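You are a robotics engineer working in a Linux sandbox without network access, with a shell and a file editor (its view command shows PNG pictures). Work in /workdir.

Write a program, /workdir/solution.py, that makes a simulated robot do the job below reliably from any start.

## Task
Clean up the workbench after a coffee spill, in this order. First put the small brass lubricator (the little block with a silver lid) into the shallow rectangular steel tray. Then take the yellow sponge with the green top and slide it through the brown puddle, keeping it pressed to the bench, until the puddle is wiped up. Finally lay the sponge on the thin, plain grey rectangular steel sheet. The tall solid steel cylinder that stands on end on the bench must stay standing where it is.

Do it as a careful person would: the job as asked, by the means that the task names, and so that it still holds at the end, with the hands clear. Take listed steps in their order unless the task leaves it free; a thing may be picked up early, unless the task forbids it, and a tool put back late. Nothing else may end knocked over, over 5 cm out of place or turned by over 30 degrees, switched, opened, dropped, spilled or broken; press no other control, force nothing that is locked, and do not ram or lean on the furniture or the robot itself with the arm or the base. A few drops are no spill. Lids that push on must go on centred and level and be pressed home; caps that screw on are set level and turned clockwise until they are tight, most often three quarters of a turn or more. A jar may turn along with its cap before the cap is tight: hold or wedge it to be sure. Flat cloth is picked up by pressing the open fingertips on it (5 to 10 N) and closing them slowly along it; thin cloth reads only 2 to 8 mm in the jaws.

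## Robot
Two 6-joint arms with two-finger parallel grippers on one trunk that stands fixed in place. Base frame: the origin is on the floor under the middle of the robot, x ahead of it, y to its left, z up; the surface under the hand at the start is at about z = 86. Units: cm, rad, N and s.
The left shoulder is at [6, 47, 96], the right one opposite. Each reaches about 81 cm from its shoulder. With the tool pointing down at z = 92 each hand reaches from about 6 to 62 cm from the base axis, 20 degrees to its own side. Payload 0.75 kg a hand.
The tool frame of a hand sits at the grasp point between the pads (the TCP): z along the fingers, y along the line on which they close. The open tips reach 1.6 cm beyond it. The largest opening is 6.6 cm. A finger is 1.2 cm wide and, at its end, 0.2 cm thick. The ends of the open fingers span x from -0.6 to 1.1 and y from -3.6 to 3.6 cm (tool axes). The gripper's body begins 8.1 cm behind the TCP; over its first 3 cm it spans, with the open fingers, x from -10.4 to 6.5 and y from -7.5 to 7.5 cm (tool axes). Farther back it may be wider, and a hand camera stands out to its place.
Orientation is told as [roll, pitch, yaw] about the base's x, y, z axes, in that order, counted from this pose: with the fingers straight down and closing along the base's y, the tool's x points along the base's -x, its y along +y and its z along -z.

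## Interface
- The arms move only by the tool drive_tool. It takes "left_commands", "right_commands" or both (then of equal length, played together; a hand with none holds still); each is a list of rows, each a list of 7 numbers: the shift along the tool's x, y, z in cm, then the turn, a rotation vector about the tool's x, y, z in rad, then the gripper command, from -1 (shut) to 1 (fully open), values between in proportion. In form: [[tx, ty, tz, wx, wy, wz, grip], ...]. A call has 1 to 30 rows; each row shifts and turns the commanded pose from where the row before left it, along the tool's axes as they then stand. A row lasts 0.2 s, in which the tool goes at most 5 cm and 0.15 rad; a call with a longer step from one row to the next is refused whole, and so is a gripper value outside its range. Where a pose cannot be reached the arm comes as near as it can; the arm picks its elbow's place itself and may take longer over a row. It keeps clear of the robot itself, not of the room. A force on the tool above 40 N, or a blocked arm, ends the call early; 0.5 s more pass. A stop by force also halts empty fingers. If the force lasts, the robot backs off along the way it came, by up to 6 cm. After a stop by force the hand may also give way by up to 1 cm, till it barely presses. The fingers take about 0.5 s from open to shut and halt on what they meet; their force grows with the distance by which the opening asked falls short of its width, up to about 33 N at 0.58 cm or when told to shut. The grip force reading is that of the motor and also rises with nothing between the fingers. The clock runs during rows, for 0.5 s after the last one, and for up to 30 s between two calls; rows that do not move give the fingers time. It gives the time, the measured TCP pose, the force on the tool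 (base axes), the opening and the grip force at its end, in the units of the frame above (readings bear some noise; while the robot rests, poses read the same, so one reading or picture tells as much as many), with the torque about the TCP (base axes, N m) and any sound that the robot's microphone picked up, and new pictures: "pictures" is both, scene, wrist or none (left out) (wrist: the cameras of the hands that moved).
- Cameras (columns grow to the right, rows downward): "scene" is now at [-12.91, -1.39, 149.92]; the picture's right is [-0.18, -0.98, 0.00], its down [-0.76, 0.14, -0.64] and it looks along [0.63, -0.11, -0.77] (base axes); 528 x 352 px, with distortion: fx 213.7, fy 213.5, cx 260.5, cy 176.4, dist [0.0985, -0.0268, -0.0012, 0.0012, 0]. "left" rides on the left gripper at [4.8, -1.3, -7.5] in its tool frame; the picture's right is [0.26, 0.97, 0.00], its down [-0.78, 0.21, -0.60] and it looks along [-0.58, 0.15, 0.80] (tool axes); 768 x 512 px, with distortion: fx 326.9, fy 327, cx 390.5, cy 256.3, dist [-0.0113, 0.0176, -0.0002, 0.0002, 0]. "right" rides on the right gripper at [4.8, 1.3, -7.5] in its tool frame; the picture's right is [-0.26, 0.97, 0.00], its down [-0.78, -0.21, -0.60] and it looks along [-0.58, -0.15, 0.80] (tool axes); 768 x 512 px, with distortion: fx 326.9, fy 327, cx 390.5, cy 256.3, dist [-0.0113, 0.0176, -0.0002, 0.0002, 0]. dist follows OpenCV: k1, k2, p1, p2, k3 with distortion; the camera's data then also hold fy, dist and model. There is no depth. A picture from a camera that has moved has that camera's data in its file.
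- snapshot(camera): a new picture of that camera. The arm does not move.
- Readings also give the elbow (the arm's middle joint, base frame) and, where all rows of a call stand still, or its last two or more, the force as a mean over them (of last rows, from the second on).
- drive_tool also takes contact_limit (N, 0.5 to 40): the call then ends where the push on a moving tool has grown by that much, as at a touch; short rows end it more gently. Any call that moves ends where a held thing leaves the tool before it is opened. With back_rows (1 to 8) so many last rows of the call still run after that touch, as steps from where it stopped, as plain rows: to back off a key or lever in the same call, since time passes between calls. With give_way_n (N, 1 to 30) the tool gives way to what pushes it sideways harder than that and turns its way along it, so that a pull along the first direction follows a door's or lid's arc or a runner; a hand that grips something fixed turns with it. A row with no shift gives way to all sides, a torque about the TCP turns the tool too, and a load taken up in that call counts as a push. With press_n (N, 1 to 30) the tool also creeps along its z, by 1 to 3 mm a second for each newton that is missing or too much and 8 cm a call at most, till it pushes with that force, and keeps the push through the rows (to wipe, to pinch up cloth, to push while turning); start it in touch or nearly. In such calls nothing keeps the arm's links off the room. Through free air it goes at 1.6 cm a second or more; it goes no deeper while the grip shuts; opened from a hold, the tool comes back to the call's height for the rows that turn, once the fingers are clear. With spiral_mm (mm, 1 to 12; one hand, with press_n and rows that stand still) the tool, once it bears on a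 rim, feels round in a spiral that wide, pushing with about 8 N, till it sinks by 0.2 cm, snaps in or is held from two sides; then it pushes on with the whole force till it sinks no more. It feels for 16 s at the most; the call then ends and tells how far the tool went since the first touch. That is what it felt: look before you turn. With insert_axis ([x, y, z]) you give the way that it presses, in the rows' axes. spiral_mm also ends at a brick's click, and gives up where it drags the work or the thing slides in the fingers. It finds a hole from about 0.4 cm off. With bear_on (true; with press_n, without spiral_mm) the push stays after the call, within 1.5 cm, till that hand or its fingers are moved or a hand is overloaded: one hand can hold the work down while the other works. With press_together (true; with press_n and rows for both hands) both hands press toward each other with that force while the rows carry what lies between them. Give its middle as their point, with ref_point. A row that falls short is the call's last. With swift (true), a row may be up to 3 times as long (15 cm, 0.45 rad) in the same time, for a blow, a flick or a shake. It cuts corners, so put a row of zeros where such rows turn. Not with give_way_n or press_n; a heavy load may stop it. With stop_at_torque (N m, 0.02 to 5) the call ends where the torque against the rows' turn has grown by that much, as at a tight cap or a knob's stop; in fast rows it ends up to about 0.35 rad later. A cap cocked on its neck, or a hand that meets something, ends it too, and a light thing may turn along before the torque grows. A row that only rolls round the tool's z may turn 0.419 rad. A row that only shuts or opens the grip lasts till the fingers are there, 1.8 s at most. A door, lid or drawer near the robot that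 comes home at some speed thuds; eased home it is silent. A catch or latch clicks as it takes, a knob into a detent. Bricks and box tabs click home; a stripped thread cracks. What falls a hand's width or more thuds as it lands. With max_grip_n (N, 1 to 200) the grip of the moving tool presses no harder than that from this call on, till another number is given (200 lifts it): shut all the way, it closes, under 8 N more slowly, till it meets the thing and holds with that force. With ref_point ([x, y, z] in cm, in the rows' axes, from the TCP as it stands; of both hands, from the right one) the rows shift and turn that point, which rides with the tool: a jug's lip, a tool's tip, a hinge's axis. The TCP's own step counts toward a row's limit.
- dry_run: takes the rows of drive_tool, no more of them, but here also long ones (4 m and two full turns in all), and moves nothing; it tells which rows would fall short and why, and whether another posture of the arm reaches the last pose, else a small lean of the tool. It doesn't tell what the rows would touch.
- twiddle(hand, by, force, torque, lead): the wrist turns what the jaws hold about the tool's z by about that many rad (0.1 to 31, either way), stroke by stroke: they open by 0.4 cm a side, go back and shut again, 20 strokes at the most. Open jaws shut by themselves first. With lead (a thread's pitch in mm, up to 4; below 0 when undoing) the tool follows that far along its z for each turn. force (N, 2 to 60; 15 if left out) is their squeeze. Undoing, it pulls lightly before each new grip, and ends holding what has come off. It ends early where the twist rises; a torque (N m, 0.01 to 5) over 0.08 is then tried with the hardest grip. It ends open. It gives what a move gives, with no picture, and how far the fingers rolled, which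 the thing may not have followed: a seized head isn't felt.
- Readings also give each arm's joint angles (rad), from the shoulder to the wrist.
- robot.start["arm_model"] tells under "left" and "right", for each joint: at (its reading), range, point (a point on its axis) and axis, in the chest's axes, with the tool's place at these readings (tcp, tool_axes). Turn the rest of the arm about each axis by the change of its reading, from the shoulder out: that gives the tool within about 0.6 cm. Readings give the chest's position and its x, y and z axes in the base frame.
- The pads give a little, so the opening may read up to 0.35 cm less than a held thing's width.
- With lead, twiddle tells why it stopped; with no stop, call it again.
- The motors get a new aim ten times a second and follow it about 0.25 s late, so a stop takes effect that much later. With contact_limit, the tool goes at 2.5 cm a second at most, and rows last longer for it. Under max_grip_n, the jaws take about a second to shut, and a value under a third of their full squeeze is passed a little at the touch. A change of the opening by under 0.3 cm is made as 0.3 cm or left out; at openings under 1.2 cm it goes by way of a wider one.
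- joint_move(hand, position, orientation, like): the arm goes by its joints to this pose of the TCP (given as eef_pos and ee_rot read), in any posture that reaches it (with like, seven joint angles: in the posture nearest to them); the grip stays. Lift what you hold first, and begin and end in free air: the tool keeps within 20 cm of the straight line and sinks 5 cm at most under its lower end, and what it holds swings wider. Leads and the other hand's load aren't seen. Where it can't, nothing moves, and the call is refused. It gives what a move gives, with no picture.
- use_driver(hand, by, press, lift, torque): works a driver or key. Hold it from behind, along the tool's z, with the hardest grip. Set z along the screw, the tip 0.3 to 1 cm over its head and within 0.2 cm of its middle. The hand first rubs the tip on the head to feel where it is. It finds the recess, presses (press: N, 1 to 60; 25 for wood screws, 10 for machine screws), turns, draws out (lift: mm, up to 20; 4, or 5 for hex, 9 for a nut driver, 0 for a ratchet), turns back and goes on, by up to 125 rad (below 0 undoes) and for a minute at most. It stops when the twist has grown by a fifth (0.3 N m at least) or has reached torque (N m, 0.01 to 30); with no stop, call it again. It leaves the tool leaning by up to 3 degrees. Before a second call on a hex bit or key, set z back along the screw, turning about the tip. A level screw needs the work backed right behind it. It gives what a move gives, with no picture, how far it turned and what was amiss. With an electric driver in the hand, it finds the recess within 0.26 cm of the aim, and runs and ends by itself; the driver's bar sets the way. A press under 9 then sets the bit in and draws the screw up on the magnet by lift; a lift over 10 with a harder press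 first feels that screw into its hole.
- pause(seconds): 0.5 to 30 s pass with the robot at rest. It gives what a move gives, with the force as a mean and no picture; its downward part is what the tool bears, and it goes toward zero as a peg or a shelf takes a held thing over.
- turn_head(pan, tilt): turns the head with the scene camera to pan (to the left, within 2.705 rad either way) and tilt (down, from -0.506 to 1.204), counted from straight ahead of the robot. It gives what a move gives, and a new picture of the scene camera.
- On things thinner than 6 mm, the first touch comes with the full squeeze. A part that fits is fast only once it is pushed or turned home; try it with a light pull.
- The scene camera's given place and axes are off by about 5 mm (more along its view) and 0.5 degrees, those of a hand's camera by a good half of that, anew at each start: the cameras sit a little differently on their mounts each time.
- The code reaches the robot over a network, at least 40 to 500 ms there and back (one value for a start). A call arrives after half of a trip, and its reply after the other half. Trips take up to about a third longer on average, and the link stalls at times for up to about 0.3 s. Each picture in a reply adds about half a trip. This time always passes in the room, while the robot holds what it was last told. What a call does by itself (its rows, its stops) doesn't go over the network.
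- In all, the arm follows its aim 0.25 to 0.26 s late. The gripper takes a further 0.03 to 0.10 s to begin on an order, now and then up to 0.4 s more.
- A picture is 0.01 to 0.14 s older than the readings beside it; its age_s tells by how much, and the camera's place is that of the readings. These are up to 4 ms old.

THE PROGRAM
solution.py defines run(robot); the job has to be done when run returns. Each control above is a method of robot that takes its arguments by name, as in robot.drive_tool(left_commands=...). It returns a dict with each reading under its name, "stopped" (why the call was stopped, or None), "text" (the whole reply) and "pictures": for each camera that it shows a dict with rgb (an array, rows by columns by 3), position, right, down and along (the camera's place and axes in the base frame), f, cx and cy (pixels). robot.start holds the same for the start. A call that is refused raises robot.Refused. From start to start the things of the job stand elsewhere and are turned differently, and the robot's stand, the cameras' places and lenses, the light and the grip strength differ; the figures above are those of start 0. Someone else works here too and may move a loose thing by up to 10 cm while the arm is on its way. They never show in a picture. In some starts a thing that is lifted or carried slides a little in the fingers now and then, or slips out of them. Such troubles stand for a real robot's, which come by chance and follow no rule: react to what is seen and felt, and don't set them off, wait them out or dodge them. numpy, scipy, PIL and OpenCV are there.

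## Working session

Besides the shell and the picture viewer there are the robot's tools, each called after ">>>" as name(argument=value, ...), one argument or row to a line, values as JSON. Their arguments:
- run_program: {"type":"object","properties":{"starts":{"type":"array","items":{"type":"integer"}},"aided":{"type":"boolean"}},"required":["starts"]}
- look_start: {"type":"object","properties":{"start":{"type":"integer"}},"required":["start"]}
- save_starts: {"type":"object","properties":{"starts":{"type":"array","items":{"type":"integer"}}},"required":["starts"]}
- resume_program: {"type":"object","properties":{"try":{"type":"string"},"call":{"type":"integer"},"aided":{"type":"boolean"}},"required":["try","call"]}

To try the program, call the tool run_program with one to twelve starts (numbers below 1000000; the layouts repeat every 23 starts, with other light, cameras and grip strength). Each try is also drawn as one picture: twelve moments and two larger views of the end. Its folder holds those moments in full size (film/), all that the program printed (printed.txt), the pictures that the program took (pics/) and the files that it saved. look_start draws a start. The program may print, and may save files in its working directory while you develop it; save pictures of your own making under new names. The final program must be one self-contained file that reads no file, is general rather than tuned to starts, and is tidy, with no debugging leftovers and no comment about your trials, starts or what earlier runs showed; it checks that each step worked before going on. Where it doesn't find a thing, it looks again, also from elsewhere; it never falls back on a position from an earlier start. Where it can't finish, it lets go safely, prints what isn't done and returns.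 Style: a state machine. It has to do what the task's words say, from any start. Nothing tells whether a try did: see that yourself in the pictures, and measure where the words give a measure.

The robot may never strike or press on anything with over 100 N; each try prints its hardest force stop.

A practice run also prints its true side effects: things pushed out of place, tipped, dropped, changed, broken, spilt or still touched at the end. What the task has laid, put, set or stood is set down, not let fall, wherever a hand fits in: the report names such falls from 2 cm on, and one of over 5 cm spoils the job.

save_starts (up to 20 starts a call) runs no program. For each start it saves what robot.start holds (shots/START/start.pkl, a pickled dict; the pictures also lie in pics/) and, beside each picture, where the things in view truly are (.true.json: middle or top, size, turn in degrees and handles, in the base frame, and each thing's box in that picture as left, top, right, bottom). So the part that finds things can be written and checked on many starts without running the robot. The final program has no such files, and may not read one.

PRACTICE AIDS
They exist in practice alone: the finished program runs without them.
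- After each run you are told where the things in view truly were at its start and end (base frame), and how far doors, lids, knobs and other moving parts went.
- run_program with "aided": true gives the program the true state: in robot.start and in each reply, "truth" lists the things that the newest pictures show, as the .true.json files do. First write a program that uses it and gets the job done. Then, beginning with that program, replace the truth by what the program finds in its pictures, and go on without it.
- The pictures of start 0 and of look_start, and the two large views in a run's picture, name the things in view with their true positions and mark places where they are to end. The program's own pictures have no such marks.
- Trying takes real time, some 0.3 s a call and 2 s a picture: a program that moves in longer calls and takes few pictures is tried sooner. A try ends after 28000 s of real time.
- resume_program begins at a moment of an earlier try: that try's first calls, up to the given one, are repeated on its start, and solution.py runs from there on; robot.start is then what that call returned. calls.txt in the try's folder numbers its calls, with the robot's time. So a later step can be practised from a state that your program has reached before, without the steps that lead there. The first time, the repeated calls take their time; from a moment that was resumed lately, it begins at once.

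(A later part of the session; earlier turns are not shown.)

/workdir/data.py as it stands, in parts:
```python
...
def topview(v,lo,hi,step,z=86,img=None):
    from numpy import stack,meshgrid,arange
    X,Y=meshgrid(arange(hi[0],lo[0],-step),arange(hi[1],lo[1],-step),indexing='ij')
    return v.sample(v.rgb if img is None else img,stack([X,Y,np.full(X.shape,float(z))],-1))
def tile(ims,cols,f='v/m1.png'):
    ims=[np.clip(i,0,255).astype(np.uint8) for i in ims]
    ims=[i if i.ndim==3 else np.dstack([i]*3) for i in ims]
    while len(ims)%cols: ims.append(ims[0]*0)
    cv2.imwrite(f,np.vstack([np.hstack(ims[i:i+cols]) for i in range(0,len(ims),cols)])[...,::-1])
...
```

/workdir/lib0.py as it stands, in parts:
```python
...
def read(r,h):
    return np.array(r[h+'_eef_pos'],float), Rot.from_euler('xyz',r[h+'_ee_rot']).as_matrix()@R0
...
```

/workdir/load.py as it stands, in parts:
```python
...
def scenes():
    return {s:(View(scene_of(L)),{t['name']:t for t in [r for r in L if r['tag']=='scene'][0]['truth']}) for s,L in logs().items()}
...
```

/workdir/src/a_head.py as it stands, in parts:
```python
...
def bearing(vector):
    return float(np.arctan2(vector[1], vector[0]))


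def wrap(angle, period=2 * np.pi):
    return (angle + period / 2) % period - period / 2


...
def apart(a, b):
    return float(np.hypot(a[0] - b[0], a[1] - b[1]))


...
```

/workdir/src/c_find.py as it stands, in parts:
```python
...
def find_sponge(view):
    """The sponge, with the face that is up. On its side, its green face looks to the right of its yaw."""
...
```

```bash
cd /workdir && cat src/f_job.py
```

```text
# ---------------------------------------------------------------- the job

class Job:
    """The state machine. Each state is a method that does one step, checks it and returns the next state."""

    MOST_STATES, MOST_SETBACKS, MOST_ROUNDS = 90, 10, 5
    HEAD_POSES = ((0.0, 0.85), (0.3, 0.75), (-0.3, 0.75), (0.0, 1.05))

    def __init__(self, robot):
        self.robot = robot
        self.hands = [Hand(robot, "left"), Hand(robot, "right")]
        self.hand, self.room = self.hands[0], Room()
        self.scene = self.things = None
        self.tray = self.sheet = self.billet = self.sponge = self.block = self.puddle = self.wet = None
        self.taken_at = None
        self.rounds = self.retries = 0
        self.block_in_tray = self.wiped = self.sponge_on_sheet = False

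    def run(self):
        state, setbacks = self.survey, 0
        for _ in range(self.MOST_STATES):
            try:
                state = state()
            except (Setback, self.robot.Refused) as reason:
                print(f"{state.__name__}: {reason}")
                setbacks += 1
                state = self.after_setback(state) if setbacks <= self.MOST_SETBACKS else None
            if state is None:
                break
        self.finish()

    def after_setback(self, state):
        """With the thing still in the hand, try the step again and then put the thing back; else start afresh."""
        if not self.holding() or state in (self.put_back, self.let_go):
            return self.let_go
        self.retries += 1
        return state if self.retries <= 2 else self.put_back

    def finish(self):
        for step in (self.let_go, self.park):
            try:
                step()
            except (Setback, self.robot.Refused) as reason:
                print(f"{step.__name__}: {reason}")
        for done, text in ((self.block_in_tray, "the lubricator is not in the tray"),
                           (self.wiped, "the puddle is not wiped up"),
                           (self.sponge_on_sheet, "the sponge is not on the sheet")):
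            if not done:
                print("Not done:", text)

    # ------------------------------------------------------------ helpers

    def holding(self):
        return self.taken_at is not None and self.hand.width > 1.5

    def nearest_hand(self, *points):
        return min(self.hands, key=lambda hand: max(apart(hand.shoulder, point) for point in points))

    def park(self):
        for hand in self.hands:
            rest = pose_at([32, hand.shoulder[1], BENCH + 25.5], 0)
            if np.linalg.norm(hand.pose()[:3] - rest[:3]) > 3:
                hand.travel(self.room, rest, BENCH + 8)

    def head_view(self, pan, tilt):
        return View(self.robot.turn_head(pan=pan, tilt=tilt)["pictures"]["scene"])

    def look_at(self, point, height):
        self.hand.travel(self.room, viewpoint(self.room, self.hand, point, height), BENCH + 8)
        return self.hand.look(self.scene, afresh=True)

    def overviews(self):
        """The head's picture of the bench; then, for as long as more are asked for, others from head and hands."""
        yield self.scene
        for pan, tilt in self.HEAD_POSES[1:]:
            yield self.head_view(pan, tilt)
        for x, y in itertools.product((38, 52), (25, 5, -25)):
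            self.hand = self.nearest_hand((x, y))
            self.hand.travel(self.room, pose_at([x - 16, y, BENCH + 22], self.hand.radial((x, y, 0)), 0.5), BENCH + 20)
            yield self.hand.look(self.scene, afresh=True)
            self.park()

    def tray_holds_block(self, view):
        self.block_in_tray = brass_in_tray(view, track_slab(view, TRAY, self.tray) or self.tray)
        return self.block_in_tray

    def sight_block(self):
        """Look at the lubricator again; tells how far it is from where it was thought to be."""
        last, found = self.block, find_block(self.hand.look(self.scene), self.block.centre, 12)
        if not found:
            raise Setback("the lubricator is gone")
        self.block = found
        return pose_at(found.centre - last.centre, wrap(found.yaw - last.yaw, np.pi / 2))

    def sight_sponge(self, view):
        """The same for the sponge, whose known height also tells the hand's own."""
        last, found = self.sponge, track_slab(view, SPONGE, self.sponge)
        if not found:
            raise Setback("the sponge is gone")
        self.hand.error[2] += np.clip(SPONGE.high - found.centre[2], -1.2, 1.2)
        self.sponge = Found(at(found.centre, SPONGE.high), found.yaw, found.score)
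        return pose_at(at(found.centre - last.centre, 0), wrap(found.yaw - last.yaw, np.pi))

    def grasp(self, goal, force, least, most):
        if not self.hand.lower(goal):
            raise Setback("the fingers met something")
        self.hand.grip(0, force)
        if not least < self.hand.width < most:
            raise Setback("the fingers missed")
        self.taken_at, self.retries = self.hand.pose(), 0

    def on_floor(self, poses, floor):
        """These poses at the height at which the held thing rests on this floor."""
        poses = np.array(poses)
        poses[..., 2] = floor + self.taken_at[2] - BENCH
        return poses

    def carry(self, goal):
        """Carry the held thing low over the bench to above this pose."""
        hover = backed_off(goal, self.taken_at[2] + CARRY - goal[2])
        self.hand.rise(hover[2])
        self.hand.glide(self.hand.route(self.room, hover, hover[2] - 0.5, 2.0))
        self.hand.settle(hover)
        if not self.holding():
            raise Setback("the hand is empty")

    def release(self, opening):
        """Open the fingers and draw them off slowly, so that they take nothing along."""
        self.taken_at = None
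        self.hand.grip(min(opening, JAWS))
        self.hand.rise(BENCH + 4.2, 0.55)
        self.hand.rise(BENCH + 6)
        self.hand.opening = JAWS

    # ------------------------------------------------------------ states

    def survey(self):
        """With both arms out of the way, find everything and see what is left to do."""
        self.park()
        scene = self.scene = self.head_view(*self.HEAD_POSES[0])
        self.tray = self.tray and moved_slab(scene, TRAY, self.tray)
        self.sheet = self.sheet and moved_slab(scene, SHEET, self.sheet)
        self.sponge = None
        for view in self.overviews():
            if not (self.tray and self.sheet):
                tray, sheet = find_steel(view)
                self.tray, self.sheet = self.tray or tray, self.sheet or sheet
            self.billet = self.billet or find_billet(view)
            self.sponge = self.sponge or next(iter(find_slabs(view, SPONGE)), None)
            if self.puddle is None:
                self.puddle = self.wet = find_puddle(view)
            if self.tray and self.sheet and self.billet and self.sponge and self.puddle is not None:
                break
        else:
            print("Not everything that the job needs is in sight.")
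            return None
        self.park()
        odd, dark = clutter(scene)
        self.room = Room(self.billet, dark & (self.tray.outside(TABLE, TRAY.half) > 2.5) & (TABLE[..., 0] > 35))
        off_sponge = np.minimum(*(self.sponge.outside(scene.drop(TABLE, z), SPONGE.half) for z in (BENCH, SPONGE.high)))
        self.things = odd & (off_sponge > 1.2) & ~within(TABLE, self.puddle, 1.2)
        return self.review if self.block_in_tray else self.seek_block

    def review(self):
        self.sponge_on_sheet = self.sheet.outside(lay_out(self.sponge, sponge_outline(-0.5)), SHEET.half).max() < 1
        if self.sponge_on_sheet:
            self.wet = remains(self.scene, self.puddle)
            self.wiped = self.wet is None
        finished = self.sponge_on_sheet and (self.wiped or self.rounds >= self.MOST_ROUNDS)
        return None if finished else self.seek_sponge

    def seek_block(self):
        """Look closely at each likely place of the lubricator, and then over the whole bench."""
        places = [thing.centre for thing in block_candidates(self.scene, 3)] + [self.tray.centre]
        places += [np.array([x, y, BENCH]) for y in (-15, 5, -35) for x in (33, 50)]
        self.hand = self.nearest_hand(self.tray.centre)
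        for place in places:
            try:
                view = self.look_at(place, 17)
            except Setback as reason:
                print(reason)
                continue
            self.block = find_block(view, place, 14)
            if self.block:
                return self.take_block
            if place is self.tray.centre and self.tray_holds_block(view):
                return self.survey
        raise Setback("the lubricator is nowhere to be seen")

    def take_block(self):
        hand, room = self.hand, self.room
        puts = block_puts(room, hand, self.tray, LEANS)
        for rise in (8, 3.2):
            things = room_map(self.things & ~within(TABLE, self.block.centre + [1, 0, 0], 3.2))
            goal = matched(*block_takes(room, hand, self.block, things), *puts)
            hand.opening = 4.8 + 1.2 * abs(np.sin(goal[3] - self.block.yaw))
            hand.travel(room, backed_off(goal, rise), BENCH + 4.2)
            hand.settle(backed_off(goal, rise))
            change = self.sight_block()
            if np.hypot(*change[:2]) > 1.5:
                return self.take_block
        hand.settle(backed_off(goal + change, 3.2))
        self.grasp(goal + change, 200, 1.7, 4.2)
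        return self.put_block

    def put_block(self):
        hand = self.hand
        goal = self.on_floor(easiest(*block_puts(self.room, hand, self.tray, self.taken_at[4:5])), TRAY_FLOOR)
        self.carry(goal)
        last = self.tray
        self.tray = track_slab(hand.glance(), TRAY, last) or moved_slab(self.head_view(*self.HEAD_POSES[0]), TRAY, last)
        if self.tray.outside(goal[:3], TRAY.half) > -3.3:
            return self.put_block
        hand.lower(backed_off(goal, -0.8), last=1.7, push=4)
        self.release(hand.width + 1.6)
        hand.travel(self.room, viewpoint(self.room, hand, self.tray.centre, 12), BENCH + 8)
        self.tray_holds_block(hand.glance())
        return self.survey

    def seek_sponge(self):
        self.hand = self.nearest_hand(self.sponge.centre, self.puddle.mean(0), self.sheet.centre)
        self.sponge_on_sheet = False
        self.sight_sponge(self.look_at(self.sponge.centre, 17))
        return self.take_sponge

    def take_sponge(self):
        hand, room = self.hand, self.room
        puts = sponge_puts(room, hand, self.sheet, LEANS[2:])
        for rise in (9, 2.7):
            goal = matched(*sponge_takes(room, hand, self.sponge), *puts)
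            hand.travel(room, backed_off(goal, rise), BENCH + 4.3)
            hand.settle(backed_off(goal, rise))
            change = self.sight_sponge(hand.look(self.scene))
            if np.hypot(*change[:2]) > 1.5:
                return self.take_sponge
        hand.settle(backed_off(goal + change, 2.7), (0.3, 0.05, 0.5))
        self.grasp(goal + change, 9, 2, 6.1)
        return self.lay_sponge if self.wiped else self.wipe

    def wipe(self):
        """Set the sponge down beside what is wet, press it on the bench and slide it to and fro."""
        hand = self.hand
        margin, depth = 0.8 - 0.5 * self.rounds, min(0.9 + 0.15 * self.rounds, self.taken_at[2] - BENCH - 0.3)
        path = self.on_floor(plan_wipe(self.room, hand, self.wet, room_map(self.things), self.taken_at[4], margin), BENCH)
        self.carry(path[0])
        hand.lower(backed_off(path[0], -depth), last=depth + 0.7, push=6 + self.rounds)
        path[:, 2] = hand.pose()[2]
        hand.glide(path[1:])
        self.rounds += 1
        return self.check_wipe

    def sheet_pose(self):
        return self.on_floor(easiest(*sponge_puts(self.room, self.hand, self.sheet, self.taken_at[4:5])), SHEET.high)

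    def check_wipe(self):
        self.carry(self.sheet_pose())
        view = self.head_view(*self.HEAD_POSES[0])
        self.sheet = moved_slab(view, SHEET, self.sheet)
        self.wet = remains(view, self.puddle)
        self.wiped = self.wet is None
        return self.lay_sponge if self.wiped or self.rounds >= self.MOST_ROUNDS else self.wipe

    def lay_sponge(self):
        goal = self.sheet_pose()
        self.carry(goal)
        self.hand.lower(goal, last=1.2, push=5)
        self.release(JAWS)
        return self.survey

    def put_back(self):
        """Bring the held thing back over the place where it was taken."""
        self.carry(self.taken_at)
        return self.let_go

    def let_go(self):
        """Set down whatever is still held, open the fingers and draw back."""
        if self.holding():
            now = self.hand.pose()
            self.hand.lower(backed_off(now, self.taken_at[2] - now[2]), last=3.0, push=7)
        self.release(JAWS)
        return self.survey


def run(robot):
    Job(robot).run()
```

```bash
cd /workdir && cat z_dev.py e_lib.py e_h.py load.py lg.py; cat data.py; ls runs | tail -30
```

```text
# ---- dev instrumentation
import pickle, time, traceback
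np.set_printoptions(precision=2, suppress=True, linewidth=200)
LOG = []; TXT = open('dev.txt', 'w')
def note(*a): print(*a, file=TXT, flush=True)
class Spy:
    def __init__(s, robot): s._r = robot; s.start = robot.start; s.Refused = robot.Refused; s.n = 0; s.t = 0
    def __getattr__(s, k):
        f = getattr(s._r, k)
        def g(**kw):
            r = f(**kw); s.n += 1; s.t = r.get('time', s.t); s.last = r
            if k == 'drive_tool':
                h = 'left' if 'left_commands' in kw else 'right'
                note(f"  #{s.n} t={s.t:.1f} {h[0]} n={len(kw[h+'_commands'])} p={np.array(r[h+'_eef_pos'])} F={r[h+'_wrist_force']} w={r[h+'_gripper_width']} gf={r[h+'_grasp_force']}", r['stopped'] or '', [l for l in r['text'].split('\n') if 'sound' in l or 'short' in l] or '')
            return r
        return g
def _wrap_state(name):
    f = getattr(Job, name)
    def g(self):
        note(f'== {name} #{self.robot.n} t={self.robot.t:.0f}'); STATE[0] = name; SEQ.append(name); return f(self)
    g.__name__ = name; setattr(Job, name, g)
STATE = ['']; SEQ = []
for _n in STATES if 'STATES' in globals() else ('survey', 'review', 'seek_block', 'take_block', 'put_block', 'seek_sponge', 'take_sponge', 'wipe', 'check_wipe', 'lay_sponge', 'put_back', 'let_go'): _wrap_state(_n)
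def _keep(v, kind, truth, **k):
    LOG.append(dict(kind=kind, state=STATE[0], pic=dict(rgb=v.rgb.astype(np.uint8), f=v.matrix[0,0], fy=v.matrix[1,1], cx=v.matrix[0,2], cy=v.matrix[1,2], dist=v.dist, position=v.read_position, right=v.read_axes[:,0], down=v.read_axes[:,1], along=v.read_axes[:,2]), pivot=v.pivot if v.on_hand else None, error=v.error, truth=truth, **k))
_drive = Hand.drive
MOVES = []
def drive(self, aims, *a, **k):
    before = self.reading()[0], self.aim[0]
    try: return _drive(self, aims, *a, **k)
    finally: MOVES.append((self.name, STATE[0], len(aims), *before, self.reading()[0], self.aim[0], self.pose(), self.reply[self.name + '_wrist_force'], self.width, self.squeeze, self.sag.copy()))
Hand.drive = drive
_look = Hand.look
_glance = Hand.glance
def glance(self):
    v = _glance(self); _keep(v, self.name, self.robot.last.get('truth'), pose=self.pose()); return v
Hand.glance = glance
def look(self, scene, afresh=False):
    n = 0 if afresh else len(self.ties); t0 = time.time(); v = _look(self, scene, afresh)
    note('  look', self.name, 'pose', self.pose(), 'err', v.error[:3], np.degrees(v.error[3:]), [(t.agreeing(), len(t.weights)) for t in self.ties[n:]], f'{time.time()-t0:.1f}s')
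    LOG[-1].update(error=v.error, pose=self.pose()); return v
Hand.look = look
_head = Job.head_view
def head_view(self, *a):
    v = _head(self, *a); _keep(v, 'scene', self.robot.last.get('truth')); return v
Job.head_view = head_view
def _trace(name):
    f = globals()[name]
    def g(*a, **k):
        r = f(*a, **k)
        note('  ', name, (r.centre, round(np.degrees(r.yaw)), round(r.score, 2)) if isinstance(r, Found) else r if r is None or len(r) <= 6 and np.ndim(r) == 1 else len(r))
        if name == 'plan_wipe': LOG.append(dict(kind='wipe', path=r.copy(), wet=a[2], things=a[3]))
        return r
    globals()[name] = g
for _n in ('track_slab', 'find_block', 'matched', 'remains', 'plan_wipe'): _trace(_n)
def run(robot):
    spy = Spy(robot)
    try: Job(spy).run()
    except Exception: traceback.print_exc(); note(traceback.format_exc())
    finally: pickle.dump(LOG, open('log.pkl', 'wb')); pickle.dump(MOVES, open('moves.pkl', 'wb')); print(' '.join(SEQ), f't={spy.t:.0f}')

class Lab:
    def __init__(s, robot):
        s.robot = Spy(robot); s.job = Job(s.robot); s.out = open('exp.txt', 'w')
        _d = Hand.drive
        def tolerant(self, *a, **k):
            try: _d(self, *a, **k)
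            except Setback as e:
                if 'left the tool' not in str(e): raise
                s.p('STOP')
        Hand.drive = tolerant
        s.job.block_in_tray = True; s.job.survey(); s.job.seek_sponge(); s.h = s.job.hand; s.home = s.job.sponge.centre.copy()
    def p(s, *a): print(*a, end=' ', file=s.out, flush=True)
    def show(s, tag, quiet=False):
        s.view = s.h.glance(); t = s.t = [t for t in s.robot.last.get('truth', []) if t['name'] == 'sponge'][0]; LOG[-1]['tag'] = tag
        top = t['top_z'] - 86
        if not quiet: s.p(f"{tag}:" + ('ok' if top < 3.35 else f"{t['centre'][2]-86:.1f}/{top:.1f}"))
        return top
    def tip_over(s, f):
        h = s.h; way = flat(f.yaw + np.pi / 2); h.opening = 0
        a = pose_at(at(f.centre - 3.8 * way, BENCH + 5.2), h.radial(f.centre), 0.15)
        h.travel(s.job.room, a + [0, 0, 3, 0, 0, 0], BENCH + 9); h.lower(a)
        h.glide(line(a, a + np.r_[5.8 * way, 0, 0, 0], 0.6), 5); h.rise(BENCH + 9); h.grip(JAWS)
    def ready(s):
        h, job = s.h, s.job
        for _ in range(4):
            h.rise(BENCH + 8.5); h.opening = JAWS
            h.travel(job.room, viewpoint(job.room, h, s.t['centre'] if hasattr(s, 't') else job.sponge.centre, 14), BENCH + 8.5)
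            f = find_sponge(h.look(job.scene, afresh=True)); s.show('', True)
            if f and f.face == 'top':
                job.sponge = f; job.sight_sponge(s.view); break
            s.p('[', f and f.face, ']')
            if f and f.face == 'side': s.tip_over(f)
        else: raise Setback('no reset')
        for rise in (9, 3.5):
            s.goal = easiest(*sponge_takes(job.room, h, job.sponge))
            h.travel(job.room, backed_off(s.goal, rise), BENCH + 4.3); h.settle(backed_off(s.goal, rise)); job.sight_sponge(h.look(job.scene))
    def target(s, z=0.9):
        g = s.goal.copy(); g[:3] = at(s.job.sponge.centre, BENCH + z); g[3] += wrap(s.job.sponge.yaw - g[3], np.pi); return g
    def aim(s):
        s.h.settle(backed_off(s.target(), 3.5)); s.job.sight_sponge(s.h.glance()); return s.target()
    def strip(s, kind):
        h = s.h; p = h.pose()
        if kind == 'press':
            h.grip(3.8); h.lower(backed_off(p, BENCH + 2.5 - p[2]), give=3); h.grip(5.4); h.rise(p[2], 0.7); h.grip(JAWS)
        elif kind == 'clap':
            h.grip(4.0); h.grip(JAWS)
        elif kind == 'sway':
            d = np.r_[flat(p[3] + np.pi / 2), 0, 0, 0]; h.follow([p + d, p, p - d, p])
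        elif kind == 'along':
            d = np.r_[flat(p[3]), 0, 0, 0]; h.follow([p + d, p, p - d, p])
        elif kind == 'up':
            h.rise(p[2] + 1.2)
        return s.show(kind)

def run(robot):
    lab = Lab(robot); h, job = lab.h, lab.job; rng = np.random.default_rng(1); R = []
    def sight():
        lab.show('', True); f = track_slab(lab.view, SPONGE, job.sponge); return f
    def take(f):
        h.error[2] += 0.5 * np.clip(SPONGE.high - f.centre[2], -.4, .4); job.sponge = Found(at(f.centre, SPONGE.high), f.yaw, f.score)
    def mouth(z, back):
        g = lab.target(z); g[:3] -= back * flat(g[3]); return g
    try:
        lab.ready(); g = mouth(0.9, 6.8)
        h.follow(line(h.pose(), g + [0, 0, 3.4, 0, 0, 0], 2)); h.lower(g, 1.2)
        for trial in range(36):
            STATE[0] = f'{trial}'; z = (0.9, 2.1)[trial % 2]; off = rng.choice([-.04, 0, .04])
            h.settle(mouth(z, 6.6)); take(sight())
            g = mouth(z, 5.9); side = flat(g[3] + np.pi / 2); g[:3] += off * side
            h.settle(g, (0.15, 0.03, 0.25)); f = sight(); take(f); g = mouth(z, 5.9)
            seen = (h.pose() - g)[:3] @ side; p = h.pose(); g[:3] += off * side
            fwd = np.r_[flat(g[3]), 0, 0, 0]; h.follow([g + 1.4 * fwd]); after = (h.pose() - g)[:3] @ side + off
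            f2 = sight(); push = (f2.centre - job.sponge.centre) @ fwd[:3]; turn = np.degrees(wrap(f2.yaw - f.yaw, np.pi))
            lab.p(f'\nz{z} seen{seen:+.2f} after{after:+.2f} fz{f.centre[2]-86:.1f} push{push:+.1f} turn{turn:+.0f}')
            if push < 0.25:
                h.glide(line(g + 1.4 * fwd, g + 5.6 * fwd, 0.9), 2); f3 = sight(); lab.p(f"IN push{(f3.centre - job.sponge.centre) @ fwd[:3]:+.1f}")
                f2 = Found(at(f3.centre, SPONGE.high), f3.yaw, 0)
            job.sponge = Found(at(f2.centre, SPONGE.high), f2.yaw, 0)
            p = h.pose(); h.glide(line(p, g - 0.7 * fwd, 0.9), 2)
    except Exception: traceback.print_exc(file=lab.out)
    pickle.dump(LOG, open('log.pkl', 'wb'))
from data import *
import time,glob
for f in sorted(glob.glob('src/*.py')): exec(open(f).read())
def scenes():
    return {s:(View(scene_of(L)),{t['name']:t for t in [r for r in L if r['tag']=='scene'][0]['truth']}) for s,L in logs().items()}
def runlog(d):
    L=pickle.load(open(f'runs/{d}/log.pkl','rb'))
    for e in L:
        if 'pic' in e:
            v=View(e['pic'],e['pivot']); v.correct(e['error']); e['view']=v; e['T']={t['name']:t for t in e['truth'] or []}
    return [e for e in L if 'pic' in e],[e for e in L if 'pic' not in e]
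# usage: lg.py rundir [cols scale] [indices/filters]
import sys
from data import *
d=sys.argv[1]; L=[e for e in pickle.load(open(f'runs/{d}/log.pkl','rb')) if 'pic' in e]
cols=int(sys.argv[2]); sc=float(sys.argv[3]); sel=sys.argv[4:]
ims=[]
for i,e in enumerate(L):
    if sel and str(i) not in sel and e['state'] not in sel and e['kind'] not in sel: continue
    im=cv2.resize(e['pic']['rgb'],(int(768*sc),int(512*sc)),interpolation=cv2.INTER_AREA); cv2.putText(im,f"{i} {e['state']}",(3,15),0,.5,(255,255,0),1); ims.append(im)
tile(ims,cols)
import pickle,glob,re,numpy as np,cv2
from dev import shot
np.set_printoptions(precision=2,suppress=True,linewidth=200)
def logs():
    out={0:pickle.load(open('runs/004_start0/log.pkl','rb'))}
    for f in sorted(glob.glob('runs/00[67]_start*/log.pkl')):
        out[int(re.search(r'start(\d+)',f).group(1))]=pickle.load(open(f,'rb'))
    return dict(sorted(out.items()))
def scene_of(L): return [r for r in L if r['tag']=='scene'][0]['pictures']['scene']
def topview(v,lo,hi,step,z=86,img=None):
    from numpy import stack,meshgrid,arange
    X,Y=meshgrid(arange(hi[0],lo[0],-step),arange(hi[1],lo[1],-step),indexing='ij')
    return v.sample(v.rgb if img is None else img,stack([X,Y,np.full(X.shape,float(z))],-1))
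def tile(ims,cols,f='v/m1.png'):
    ims=[np.clip(i,0,255).astype(np.uint8) for i in ims]
    ims=[i if i.ndim==3 else np.dstack([i]*3) for i in ims]
    while len(ims)%cols: ims.append(ims[0]*0)
    cv2.imwrite(f,np.vstack([np.hstack(ims[i:i+cols]) for i in range(0,len(ims),cols)])[...,::-1])
def handviews(View):
    out={}
    for s,d in pickle.load(open('hv.pkl','rb')).items():
        vs=[]
        for pic,piv,pos,err,t in d['views']:
            v=View(pic,piv,pos); v.correct(err); v.truth=t; vs.append(v)
        out[s]=vs
    return out
def crop(v,c,r=4,n=160,img=None):
    uv=v.project(c); d=np.linalg.norm(v.position-c); h=v.matrix[0,0]*r/d
    M=np.array([[h*2/n,0,uv[0]-h],[0,h*2/n,uv[1]-h]])
    return np.ascontiguousarray(np.clip(cv2.warpAffine(v.rgb if img is None else img,M,(n,n),flags=cv2.INTER_LINEAR|cv2.WARP_INVERSE_MAP),0,255).astype(np.uint8)),lambda P:(v.project(P)-uv+h)*n/2/h
013_start49
013_start51
013_start52
013_start53
013_start54
013_start55
013_start56
013_start58
013_start59
013_start61
014_start0
014_start1
015_start0
015_start54
016_start0
016_start54
017_start0
017_start54
017_start58
018_start54
019_start0
019_start1
019_start54
020_start54
021_start1
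021_start54
022_start1
022_start13
023_start1
023_start13
```

View /workdir/start0/pics/000_scene.png

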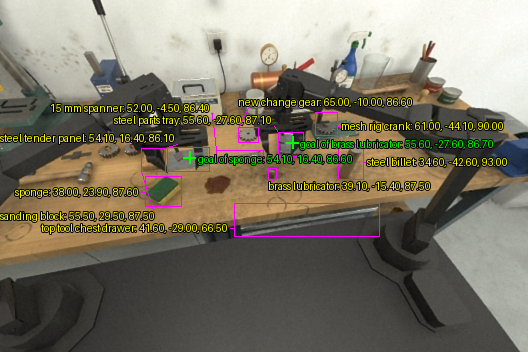

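```bash
cd /workdir && cat t31.py t32.py; cat > t33.py <<'E'
exec(open('load.py').read())
S=scenes()
ims=[]
for s,(v,T) in S.items():
    sp=T['sponge']; c=np.array(sp['centre'])
    im=topview(v,(20,0),(68,48),0.2)
    im=np.clip(im,0,255).astype(np.uint8).copy(); cv2.putText(im,str(s),(3,15),0,.5,(255,255,0),1); ims.append(im)
    f=find_sponge(v)
    print(s,c[:2],round(np.degrees(wrap(f.yaw-bearing(c-[6,47,96]),np.pi))),round(apart(c,[6,47])), [k for k,t in T.items() if k!='sponge' and apart(t['centre'],c)<17])
tile(ims,6)
E
python t33.py
```

```text
from load import *
for s,(v,T) in scenes().items():
    t=T['sponge']; c=np.array(t['corners']); e=[c[(i+1)%4]-c[i] for i in range(4)]; e=max(e,key=lambda x:np.hypot(*x[:2])); yaw=bearing(e)
    cen=np.array(t['centre']); rad=bearing(cen-[6,47,0]); sh=T['steel tender panel']
    print(s,cen[:2],'reach %.0f'%apart(cen,[6,47]),'rel %.0f'%np.degrees(wrap(yaw-rad,np.pi)),'sheet',sh['centre'][:2],'reach %.0f'%apart(sh['centre'],[6,47]), 'rel %.0f'%np.degrees(wrap(find_steel(v)[1].yaw-bearing(np.array(sh['centre'])-[6,47,0]),np.pi)))
from load import *
import sys
def rep(tag,v,t):
    t0=time.time(); f=find_sponge(v); hh=t['top_z']-t['centre'][2]
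    c=np.array(t['corners']); e=max([c[(i+1)%4]-c[i] for i in range(4)],key=lambda x:np.hypot(*x[:2]))
    print(tag,'true h %.1f'%hh, f and (f.face,round(f.score,2),round(apart(f.centre,t['centre']),1),round(np.degrees(wrap(f.yaw-bearing(e),np.pi)))),'%.1fs'%(time.time()-t0))
for s,(v,T) in scenes().items(): rep(s,v,T['sponge'])
for d in ('013_start48','013_start51','013_start54','013_start56','013_start59','013_start19'):
    L,_=runlog(d)
    for i,e in enumerate(L):
        t=e['T'].get('sponge')
        if t and e['state'] in('survey','seek_sponge') and i>4 and e['kind']!='right': rep((d[9:],i,e['kind']),e['view'],t)
0 [38.  23.9] -6 39 []
1 [33.7 17.5] 87 40 []
2 [44.1 19.7] -54 47 ['steel tender panel']
3 [29.   8.6] -12 45 []
4 [44.1 32.9] -56 41 ['sanding block']
5 [34.5 20.4] 56 39 []
6 [34.6 31. ] -46 33 []
7 [30.1 27. ] -12 31 []
8 [41.9 22. ] -52 44 ['steel tender panel', 'sanding block']
9 [39.  29.7] 54 37 ['steel tender panel']
10 [43.8 16.9] 48 48 ['steel tender panel', 'sanding block']
11 [38.1 23.6] -41 40 ['steel tender panel']
12 [28.3 30.8] -71 28 []
13 [30.1 14.9] -33 40 []
14 [34.3 36.8] -72 30 []
15 [36.  22.2] -26 39 []
16 [33.6 18.9] -69 39 []
17 [35.2 17.9] -45 41 []
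18 [36.8 29.8] -66 35 []
19 [27.7 22.6] 87 33 []
20 [38.  19.9] 70 42 []
21 [40.9 19.9] -44 44 ['steel tender panel']
22 [27.6 22.3] -9 33 []
```

```bash
cd /workdir && cat runs/023_start1/exp.txt; echo; echo; cat runs/023_start13/exp.txt
```

```text
z0.9 seen+0.01 after+0.02 fz3.2 push-0.0 turn+0 IN push-0.0 
z2.1 seen-0.03 after+0.02 fz3.2 push-0.0 turn+0 IN push-0.1 
z0.9 seen+0.09 after-0.01 fz3.2 push-0.0 turn-0 IN push+0.5 
z2.1 seen+0.03 after+0.09 fz3.2 push+0.0 turn+0 IN push+2.4 
z0.9 seen-0.05 after+0.01 fz3.2 push-0.1 turn+0 IN push-0.1 
z2.1 seen-0.03 after-0.02 fz3.2 push-0.1 turn-0 IN push-0.1 
z0.9 seen+0.03 after+0.05 fz3.2 push-0.0 turn-0 IN push+0.0 
z2.1 seen+0.05 after+0.04 fz3.2 push-0.0 turn+0 IN push+2.2 
z0.9 seen-0.11 after+0.01 fz3.1 push-0.0 turn+0 IN push+0.0 
z2.1 seen-0.06 after-0.07 fz3.2 push-0.0 turn+0 IN push+1.6 
z0.9 seen+0.18 after+0.14 fz3.2 push+0.2 turn+2 IN push+3.7 
z2.1 seen+0.01 after-0.04 fz3.2 push-0.0 turn-0 IN push+0.6 
z0.9 seen-0.22 after-0.05 fz3.2 push-0.0 turn-0 IN push-0.1 
z2.1 seen+0.00 after-0.06 fz3.2 push-0.1 turn+0 IN push+1.0 
z0.9 seen-0.04 after-0.04 fz3.2 push+0.0 turn+0 IN push+0.2 
z2.1 seen+0.00 after-0.09 fz3.2 push-0.0 turn+0 IN push+0.0 
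z0.9 seen-0.09 after+0.06 fz3.2 push+0.1 turn+0 IN push+3.8 
z2.1 seen+0.13 after-0.00 fz3.2 push-0.1 turn-0 IN push+1.6 
z0.9 seen-0.06 after+0.13 fz3.2 push+0.4 turn+2 
z2.1 seen-0.03 after-0.04 fz3.2 push-0.0 turn+0 IN push+0.0 
z0.9 seen+0.02 after-0.01 fz3.2 push-0.1 turn-0 IN push+0.6 
z2.1 seen-0.01 after+0.08 fz3.2 push-0.0 turn+0 IN push+1.8 
z0.9 seen+0.01 after+0.17 fz3.2 push+0.2 turn+1 IN push+3.6 
z2.1 seen+0.08 after-0.06 fz3.3 push-0.0 turn+0 IN push+0.2 
z0.9 seen+0.02 after+0.03 fz3.2 push+0.1 turn+2 IN push+3.6 
z2.1 seen-0.04 after+0.00 fz3.2 push-0.1 turn+0 IN push+1.4 
z0.9 seen+0.05 after+0.09 fz3.2 push+0.1 turn+1 IN push+3.6 
z2.1 seen+0.06 after+0.08 fz3.2 push+0.0 turn+0 IN push+3.0 
z0.9 seen-0.02 after+0.04 fz3.2 push-0.0 turn-0 IN push+0.5 
z2.1 seen-0.05 after-0.07 fz3.2 push-0.0 turn+0 IN push+0.1 
z0.9 seen-0.14 after-0.03 fz3.2 push-0.0 turn+0 IN push-0.1 
z2.1 seen-0.07 after-0.10 fz3.1 push-0.1 turn+0 IN push-0.0 
z0.9 seen+0.03 after+0.04 fz3.1 push+0.1 turn+1 IN push+2.1 
z2.1 seen-0.08 after-0.03 fz3.2 push-0.1 turn+0 IN push+0.1 
z0.9 seen-0.04 after-0.15 fz3.2 push+0.2 turn-1 IN push+3.6 
z2.1 seen-0.11 after+0.02 fz3.2 push-0.0 turn+0 IN push+1.6 


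z0.9 seen-0.08 after-0.03 fz3.2 push-0.1 turn-0 IN push+0.0 
z2.1 seen+0.04 after-0.01 fz3.2 push-0.0 turn-0 IN push+0.8 
z0.9 seen+0.11 after+0.12 fz3.2 push+0.3 turn+2 
z2.1 seen+0.08 after+0.05 fz3.2 push-0.1 turn+0 IN push+1.3 
z0.9 seen+0.06 after-0.15 fz3.2 push+0.2 turn-1 IN push+0.3 
z2.1 seen-0.11 after-0.01 fz3.2 push-0.0 turn-0 IN push+0.1 
z0.9 seen+0.06 after+0.01 fz3.0 push+0.0 turn-0 IN push+0.1 
z2.1 seen+0.03 after+0.17 fz3.2 push+0.0 turn+0 IN push+1.2 
z0.9 seen-0.04 after-0.02 fz3.2 push-0.1 turn+0 IN push+0.1 
z2.1 seen+0.01 after-0.06 fz3.2 push-0.0 turn+0 IN push+0.1 
z0.9 seen+0.07 after+0.01 fz3.2 push-0.0 turn+0 IN push+0.5 
z2.1 seen+0.05 after-0.01 fz3.2 push-0.1 turn-0 IN push+0.2 
z0.9 seen-0.09 after-0.06 fz3.2 push-0.0 turn+0 IN push+0.1 
z2.1 seen+0.08 after+0.08 fz3.2 push-0.1 turn+0 IN push+3.0 
z0.9 seen+0.02 after+0.00 fz3.2 push+0.0 turn+0 IN push+0.3 
z2.1 seen+0.04 after-0.06 fz3.2 push-0.0 turn+0 IN push+0.2 
z0.9 seen+0.06 after+0.01 fz3.2 push-0.0 turn-0 IN push+0.2 
z2.1 seen-0.02 after-0.02 fz3.2 push-0.0 turn-0 IN push+1.0 
z0.9 seen-0.04 after-0.06 fz3.2 push-0.0 turn+0 IN push+0.2 
z2.1 seen-0.14 after+0.02 fz3.2 push+0.0 turn+0 IN push+0.4 
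z0.9 seen+0.02 after+0.09 fz3.2 push+0.1 turn+1 IN push+2.2 
z2.1 seen-0.00 after+0.07 fz3.2 push-0.0 turn+0 IN push+1.3 
z0.9 seen+0.05 after+0.01 fz3.2 push+0.0 turn+0 IN push+0.4 
z2.1 seen+0.03 after-0.07 fz3.2 push-0.0 turn-0 IN push+1.3 
z0.9 seen+0.14 after+0.01 fz3.2 push-0.0 turn-0 IN push+0.2 
z2.1 seen+0.02 after-0.04 fz3.2 push-0.0 turn+0 IN push+0.3 
z0.9 seen-0.00 after+0.04 fz3.2 push-0.0 turn+0 IN push+0.2 
z2.1 seen+0.04 after+0.03 fz3.2 push-0.0 turn-0 IN push+0.2 
z0.9 seen+0.01 after-0.05 fz3.2 push+0.0 turn-1 IN push+3.4 
z2.1 seen-0.08 after-0.04 fz3.2 push-0.0 turn+0 IN push+0.2 
z0.9 seen+0.03 after-0.01 fz3.2 push-0.0 turn-0 IN push+0.2 
z2.1 seen-0.03 after-0.01 fz3.2 push-0.0 turn+0 IN push+3.0 
z0.9 seen+0.01 after+0.09 fz3.2 push+0.0 turn+1 IN push+0.3 
z2.1 seen+0.02 after-0.04 fz3.2 push-0.0 turn-0 IN push+0.4 
z0.9 seen+0.01 after+0.02 fz3.2 push-0.1 turn+0 IN push+0.8 
z2.1 seen+0.02 after+0.01 fz3.2 push-0.0 turn-0 IN push+0.2 
```

```bash
cd /workdir && grep -h -B2 -A2 "left the" runs/0{13,19,20,21,22,23}*/dev.txt | cut -c1-230 | head -90; grep -c "left the" runs/0{13,19,20,21,22,23}*/dev.txt
```

```text
  #104 t=130.8 l n=3 p=[34.52  0.62 88.98] F=[15.5, -14.4, 9.9] w=0.05 gf=14.8  
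  #105 t=132.1 l n=3 p=[32.37  3.03 88.33] F=[12.1, -11.4, 5.3] w=0.05 gf=15.4  
  #106 t=133.2 l n=3 p=[31.79  3.05 88.09] F=[-3.9, 7.9, -2.0] w=0.0 gf=6.5 stopped in row 1 (left hand): the held thing left the tool; the commanded pose is now the measured one 
== let_go #106 t=133
  #107 t=136.1 l n=7 p=[31.86  3.08 88.11] F=[-2.7, 4.0, -1.8] w=6.58 gf=0.0  
--
  #109 t=118.1 l n=3 p=[38.18  6.94 88.85] F=[-10.0, 6.2, 14.1] w=1.87 gf=6.7  
  #110 t=120.1 l n=3 p=[40.59  8.29 89.02] F=[-6.3, 1.6, 17.6] w=1.18 gf=4.3  
  #111 t=121.8 l n=3 p=[42.6  10.02 87.82] F=[-4.5, 3.2, 0.2] w=0.0 gf=20.2 stopped in row 3 (left hand): the held thing left the tool; the commanded pose is now the measured one 
== let_go #111 t=122
  #112 t=124.2 l n=7 p=[42.58  9.89 87.85] F=[1.8, -2.4, 1.0] w=6.58 gf=0.1  
--
  #18 t=24.3 r n=1 p=[ 32.24 -24.2   89.86] F=[0.3, 1.9, -10.8] w=2.34 gf=33.3  
  #19 t=25.0 r n=1 p=[ 32.49 -24.35  91.2 ] F=[0.0, 1.4, -10.0] w=2.43 gf=0.2  
  #20 t=26.3 r n=1 p=[ 32.57 -24.65  92.39] F=[2.9, 2.5, 2.6] w=0.0 gf=24.0 stopped in row 1 (right hand): the held thing left the tool; the commanded pose is now the measured one 
== let_go #20 t=26
  #21 t=28.6 r n=7 p=[ 32.58 -24.64  92.4 ] F=[-5.3, -2.6, -1.0] w=6.59 gf=0.0  
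--
  #49 t=59.4 l n=2 p=[42.13 22.28 89.51] F=[2.3, 1.2, 15.8] w=4.78 gf=0.9  
  #50 t=60.4 l n=2 p=[41.96 22.37 89.31] F=[-6.9, 4.9, 11.9] w=4.78 gf=0.7  
  #52 t=62.0 l n=7 p=[42.06 22.28 89.49] F=[-1.7, 1.9, 4.5] w=2.67 gf=3.0 stopped in row 2 (left hand): the held thing left the tool; the commanded pose is now the measured one 
  #54 t=63.1 l n=2 p=[42.05 22.42 90.14] F=[-0.5, -0.4, -3.8] w=2.64 gf=2.3  
  #55 t=63.9 l n=1 p=[41.98 22.41 90.43] F=[0.0, -1.2, -4.7] w=2.62 gf=1.8  
  #56 t=65.5 l n=2 p=[41.92 22.61 90.9 ] F=[-2.5, 1.1, -0.1] w=2.58 gf=0.1 stopped in row 2 (left hand): the held thing left the tool; the commanded pose is now the measured one 
  #58 t=66.5 l n=2 p=[41.89 22.74 91.3 ] F=[0.1, -2.2, -8.3] w=2.56 gf=0.1  
  #59 t=67.5 l n=2 p=[41.91 22.81 92.66] F=[0.2, -1.5, -9.1] w=2.56 gf=0.2  
--
  #88 t=100.8 l n=2 p=[41.75 22.54 89.89] F=[-1.6, 0.5, 1.0] w=1.57 gf=5.1  
  #89 t=101.5 l n=1 p=[41.71 22.61 90.15] F=[0.0, -0.7, -2.6] w=1.54 gf=4.4  
  #90 t=102.9 l n=1 p=[41.64 22.66 90.71] F=[-1.7, 0.4, 0.2] w=1.41 gf=0.7 stopped in row 1 (left hand): the held thing left the tool; the commanded pose is now the measured one 
  #92 t=103.9 l n=2 p=[41.66 22.93 91.3 ] F=[0.6, -1.1, -9.5] w=1.38 gf=0.0  
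  #93 t=104.9 l n=2 p=[41.7  22.95 92.48] F=[0.3, -1.2, -9.0] w=1.38 gf=0.0  
--
  #117 t=135.3 l n=2 p=[41.91 22.63 89.66] F=[-10.1, 8.4, 9.2] w=6.58 gf=0.2  
  #118 t=136.3 l n=2 p=[41.76 22.7  89.49] F=[0.5, -3.1, 15.1] w=6.58 gf=0.0  
  #120 t=138.9 l n=7 p=[41.86 22.66 89.65] F=[-3.0, 2.5, 3.0] w=3.6 gf=5.4 stopped in row 4 (left hand): the held thing left the tool; the commanded pose is now the measured one 
  #122 t=140.9 l n=2 p=[41.81 22.78 90.4 ] F=[-1.0, 1.8, 0.1] w=3.47 gf=2.1 stopped in row 2 (left hand): the held thing left the tool; the commanded pose is now the measured one 
  #123 t=142.0 l n=2 p=[41.84 22.79 90.44] F=[-1.2, 1.0, 0.2] w=3.46 gf=2.2 stopped in row 1 (left hand): the held thing left the tool; the commanded pose is now the measured one 
  #124 t=142.9 l n=2 p=[41.47 22.59 90.97] F=[1.7, 0.1, -9.1] w=3.39 gf=0.0  
  #126 t=143.8 l n=1 p=[41.3  22.51 91.93] F=[1.5, -0.2, -8.0] w=3.39 gf=0.2  
--
  #151 t=175.9 l n=2 p=[41.78 22.58 89.3 ] F=[0.2, -0.8, 18.0] w=6.59 gf=0.9  
  #152 t=176.9 l n=2 p=[41.67 22.55 89.2 ] F=[2.1, -0.4, 18.2] w=6.59 gf=0.0  
  #154 t=179.0 l n=7 p=[41.69 22.22 89.55] F=[-2.5, 0.7, 5.2] w=2.27 gf=6.5 stopped in row 2 (left hand): the held thing left the tool; the commanded pose is now the measured one 
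  #156 t=179.8 l n=2 p=[41.62 22.15 90.01] F=[-1.5, 1.4, -0.4] w=2.42 gf=4.5 stopped in row 2 (left hand): the held thing left the tool; the commanded pose is now the measured one 
  #157 t=181.3 l n=2 p=[41.59 22.33 90.62] F=[4.3, -3.5, -4.3] w=2.38 gf=0.9  
  #158 t=182.3 l n=2 p=[41.34 22.18 90.75] F=[2.0, 0.5, -7.7] w=2.37 gf=0.5  
--
  #182 t=212.4 l n=2 p=[41.45 22.4  89.33] F=[-8.3, 7.6, 14.7] w=4.98 gf=0.0  
  #183 t=213.3 l n=2 p=[41.56 22.37 89.25] F=[-9.0, 4.1, 17.1] w=4.98 gf=0.2  
  #185 t=215.7 l n=7 p=[41.7  22.38 89.53] F=[1.9, -0.7, 7.8] w=1.57 gf=6.8 stopped in row 3 (left hand): the held thing left the tool; the commanded pose is now the measured one 
  #187 t=216.8 l n=2 p=[41.66 22.22 90.22] F=[8.6, -5.9, 2.5] w=1.47 gf=2.5  
  #188 t=217.7 l n=2 p=[41.56 22.08 90.25] F=[-1.7, 1.1, 1.3] w=1.46 gf=1.9 stopped in row 1 (left hand): the held thing left the tool; the commanded pose is now the measured one 
  #189 t=218.7 l n=2 p=[41.49 22.34 90.74] F=[2.0, -3.4, -7.2] w=1.38 gf=0.3  
  #191 t=219.7 l n=2 p=[41.35 22.51 91.49] F=[2.0, -0.2, -9.6] w=1.38 gf=0.1  
--
  #221 t=260.0 l n=2 p=[41.3  22.57 90.43] F=[3.3, -2.1, -5.3] w=0.0 gf=1.5  
  #223 t=260.9 l n=1 p=[41.12 22.8  90.9 ] F=[1.6, -1.4, -8.8] w=0.0 gf=1.8  
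  #224 t=262.1 l n=1 p=[41.23 22.81 92.02] F=[-2.2, 2.1, -1.0] w=0.0 gf=1.6 stopped in row 1 (left hand): the held thing left the tool; the commanded pose is now the measured one 
  #225 t=264.7 l n=10 p=[41.24 22.78 92.03] F=[-3.0, 2.5, -1.4] w=0.0 gf=1.4  
  #227 t=265.7 l n=2 p=[41.29 22.55 91.29] F=[1.8, -0.2, 6.4] w=0.0 gf=1.3  
--
  #251 t=299.9 l n=2 p=[40.86 22.84 90.33] F=[1.1, -1.1, -3.9] w=2.21 gf=2.9  
  #253 t=300.8 l n=1 p=[40.54 23.01 90.72] F=[1.0, -0.6, -7.9] w=1.04 gf=0.5  
  #254 t=302.1 l n=1 p=[40.36 22.83 92.03] F=[0.7, 0.0, -0.3] w=0.0 gf=11.2 stopped in row 1 (left hand): the held thing left the tool; the commanded pose is now the measured one 
  #255 t=304.7 l n=10 p=[40.36 22.84 92.02] F=[0.1, -0.1, 0.8] w=0.0 gf=11.4  
  #257 t=305.8 l n=2 p=[40.81 22.91 91.23] F=[-0.6, -1.8, 5.9] w=0.0 gf=11.2  
runs/013_start19/dev.txt:0
runs/013_start48/dev.txt:0
runs/013_start49/dev.txt:0
runs/013_start51/dev.txt:0
runs/013_start52/dev.txt:0
runs/013_start53/dev.txt:0
runs/013_start54/dev.txt:0
runs/013_start55/dev.txt:0
runs/013_start56/dev.txt:0
runs/013_start58/dev.txt:1
runs/013_start59/dev.txt:1
runs/013_start61/dev.txt:1
runs/019_start0/dev.txt:0
runs/019_start1/dev.txt:0
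runs/019_start54/dev.txt:0
runs/020_start54/dev.txt:12
runs/021_start1/dev.txt:0
runs/021_start54/dev.txt:0
runs/022_start1/dev.txt:0
runs/022_start13/dev.txt:0
runs/023_start1/dev.txt:0
runs/023_start13/dev.txt:0
```

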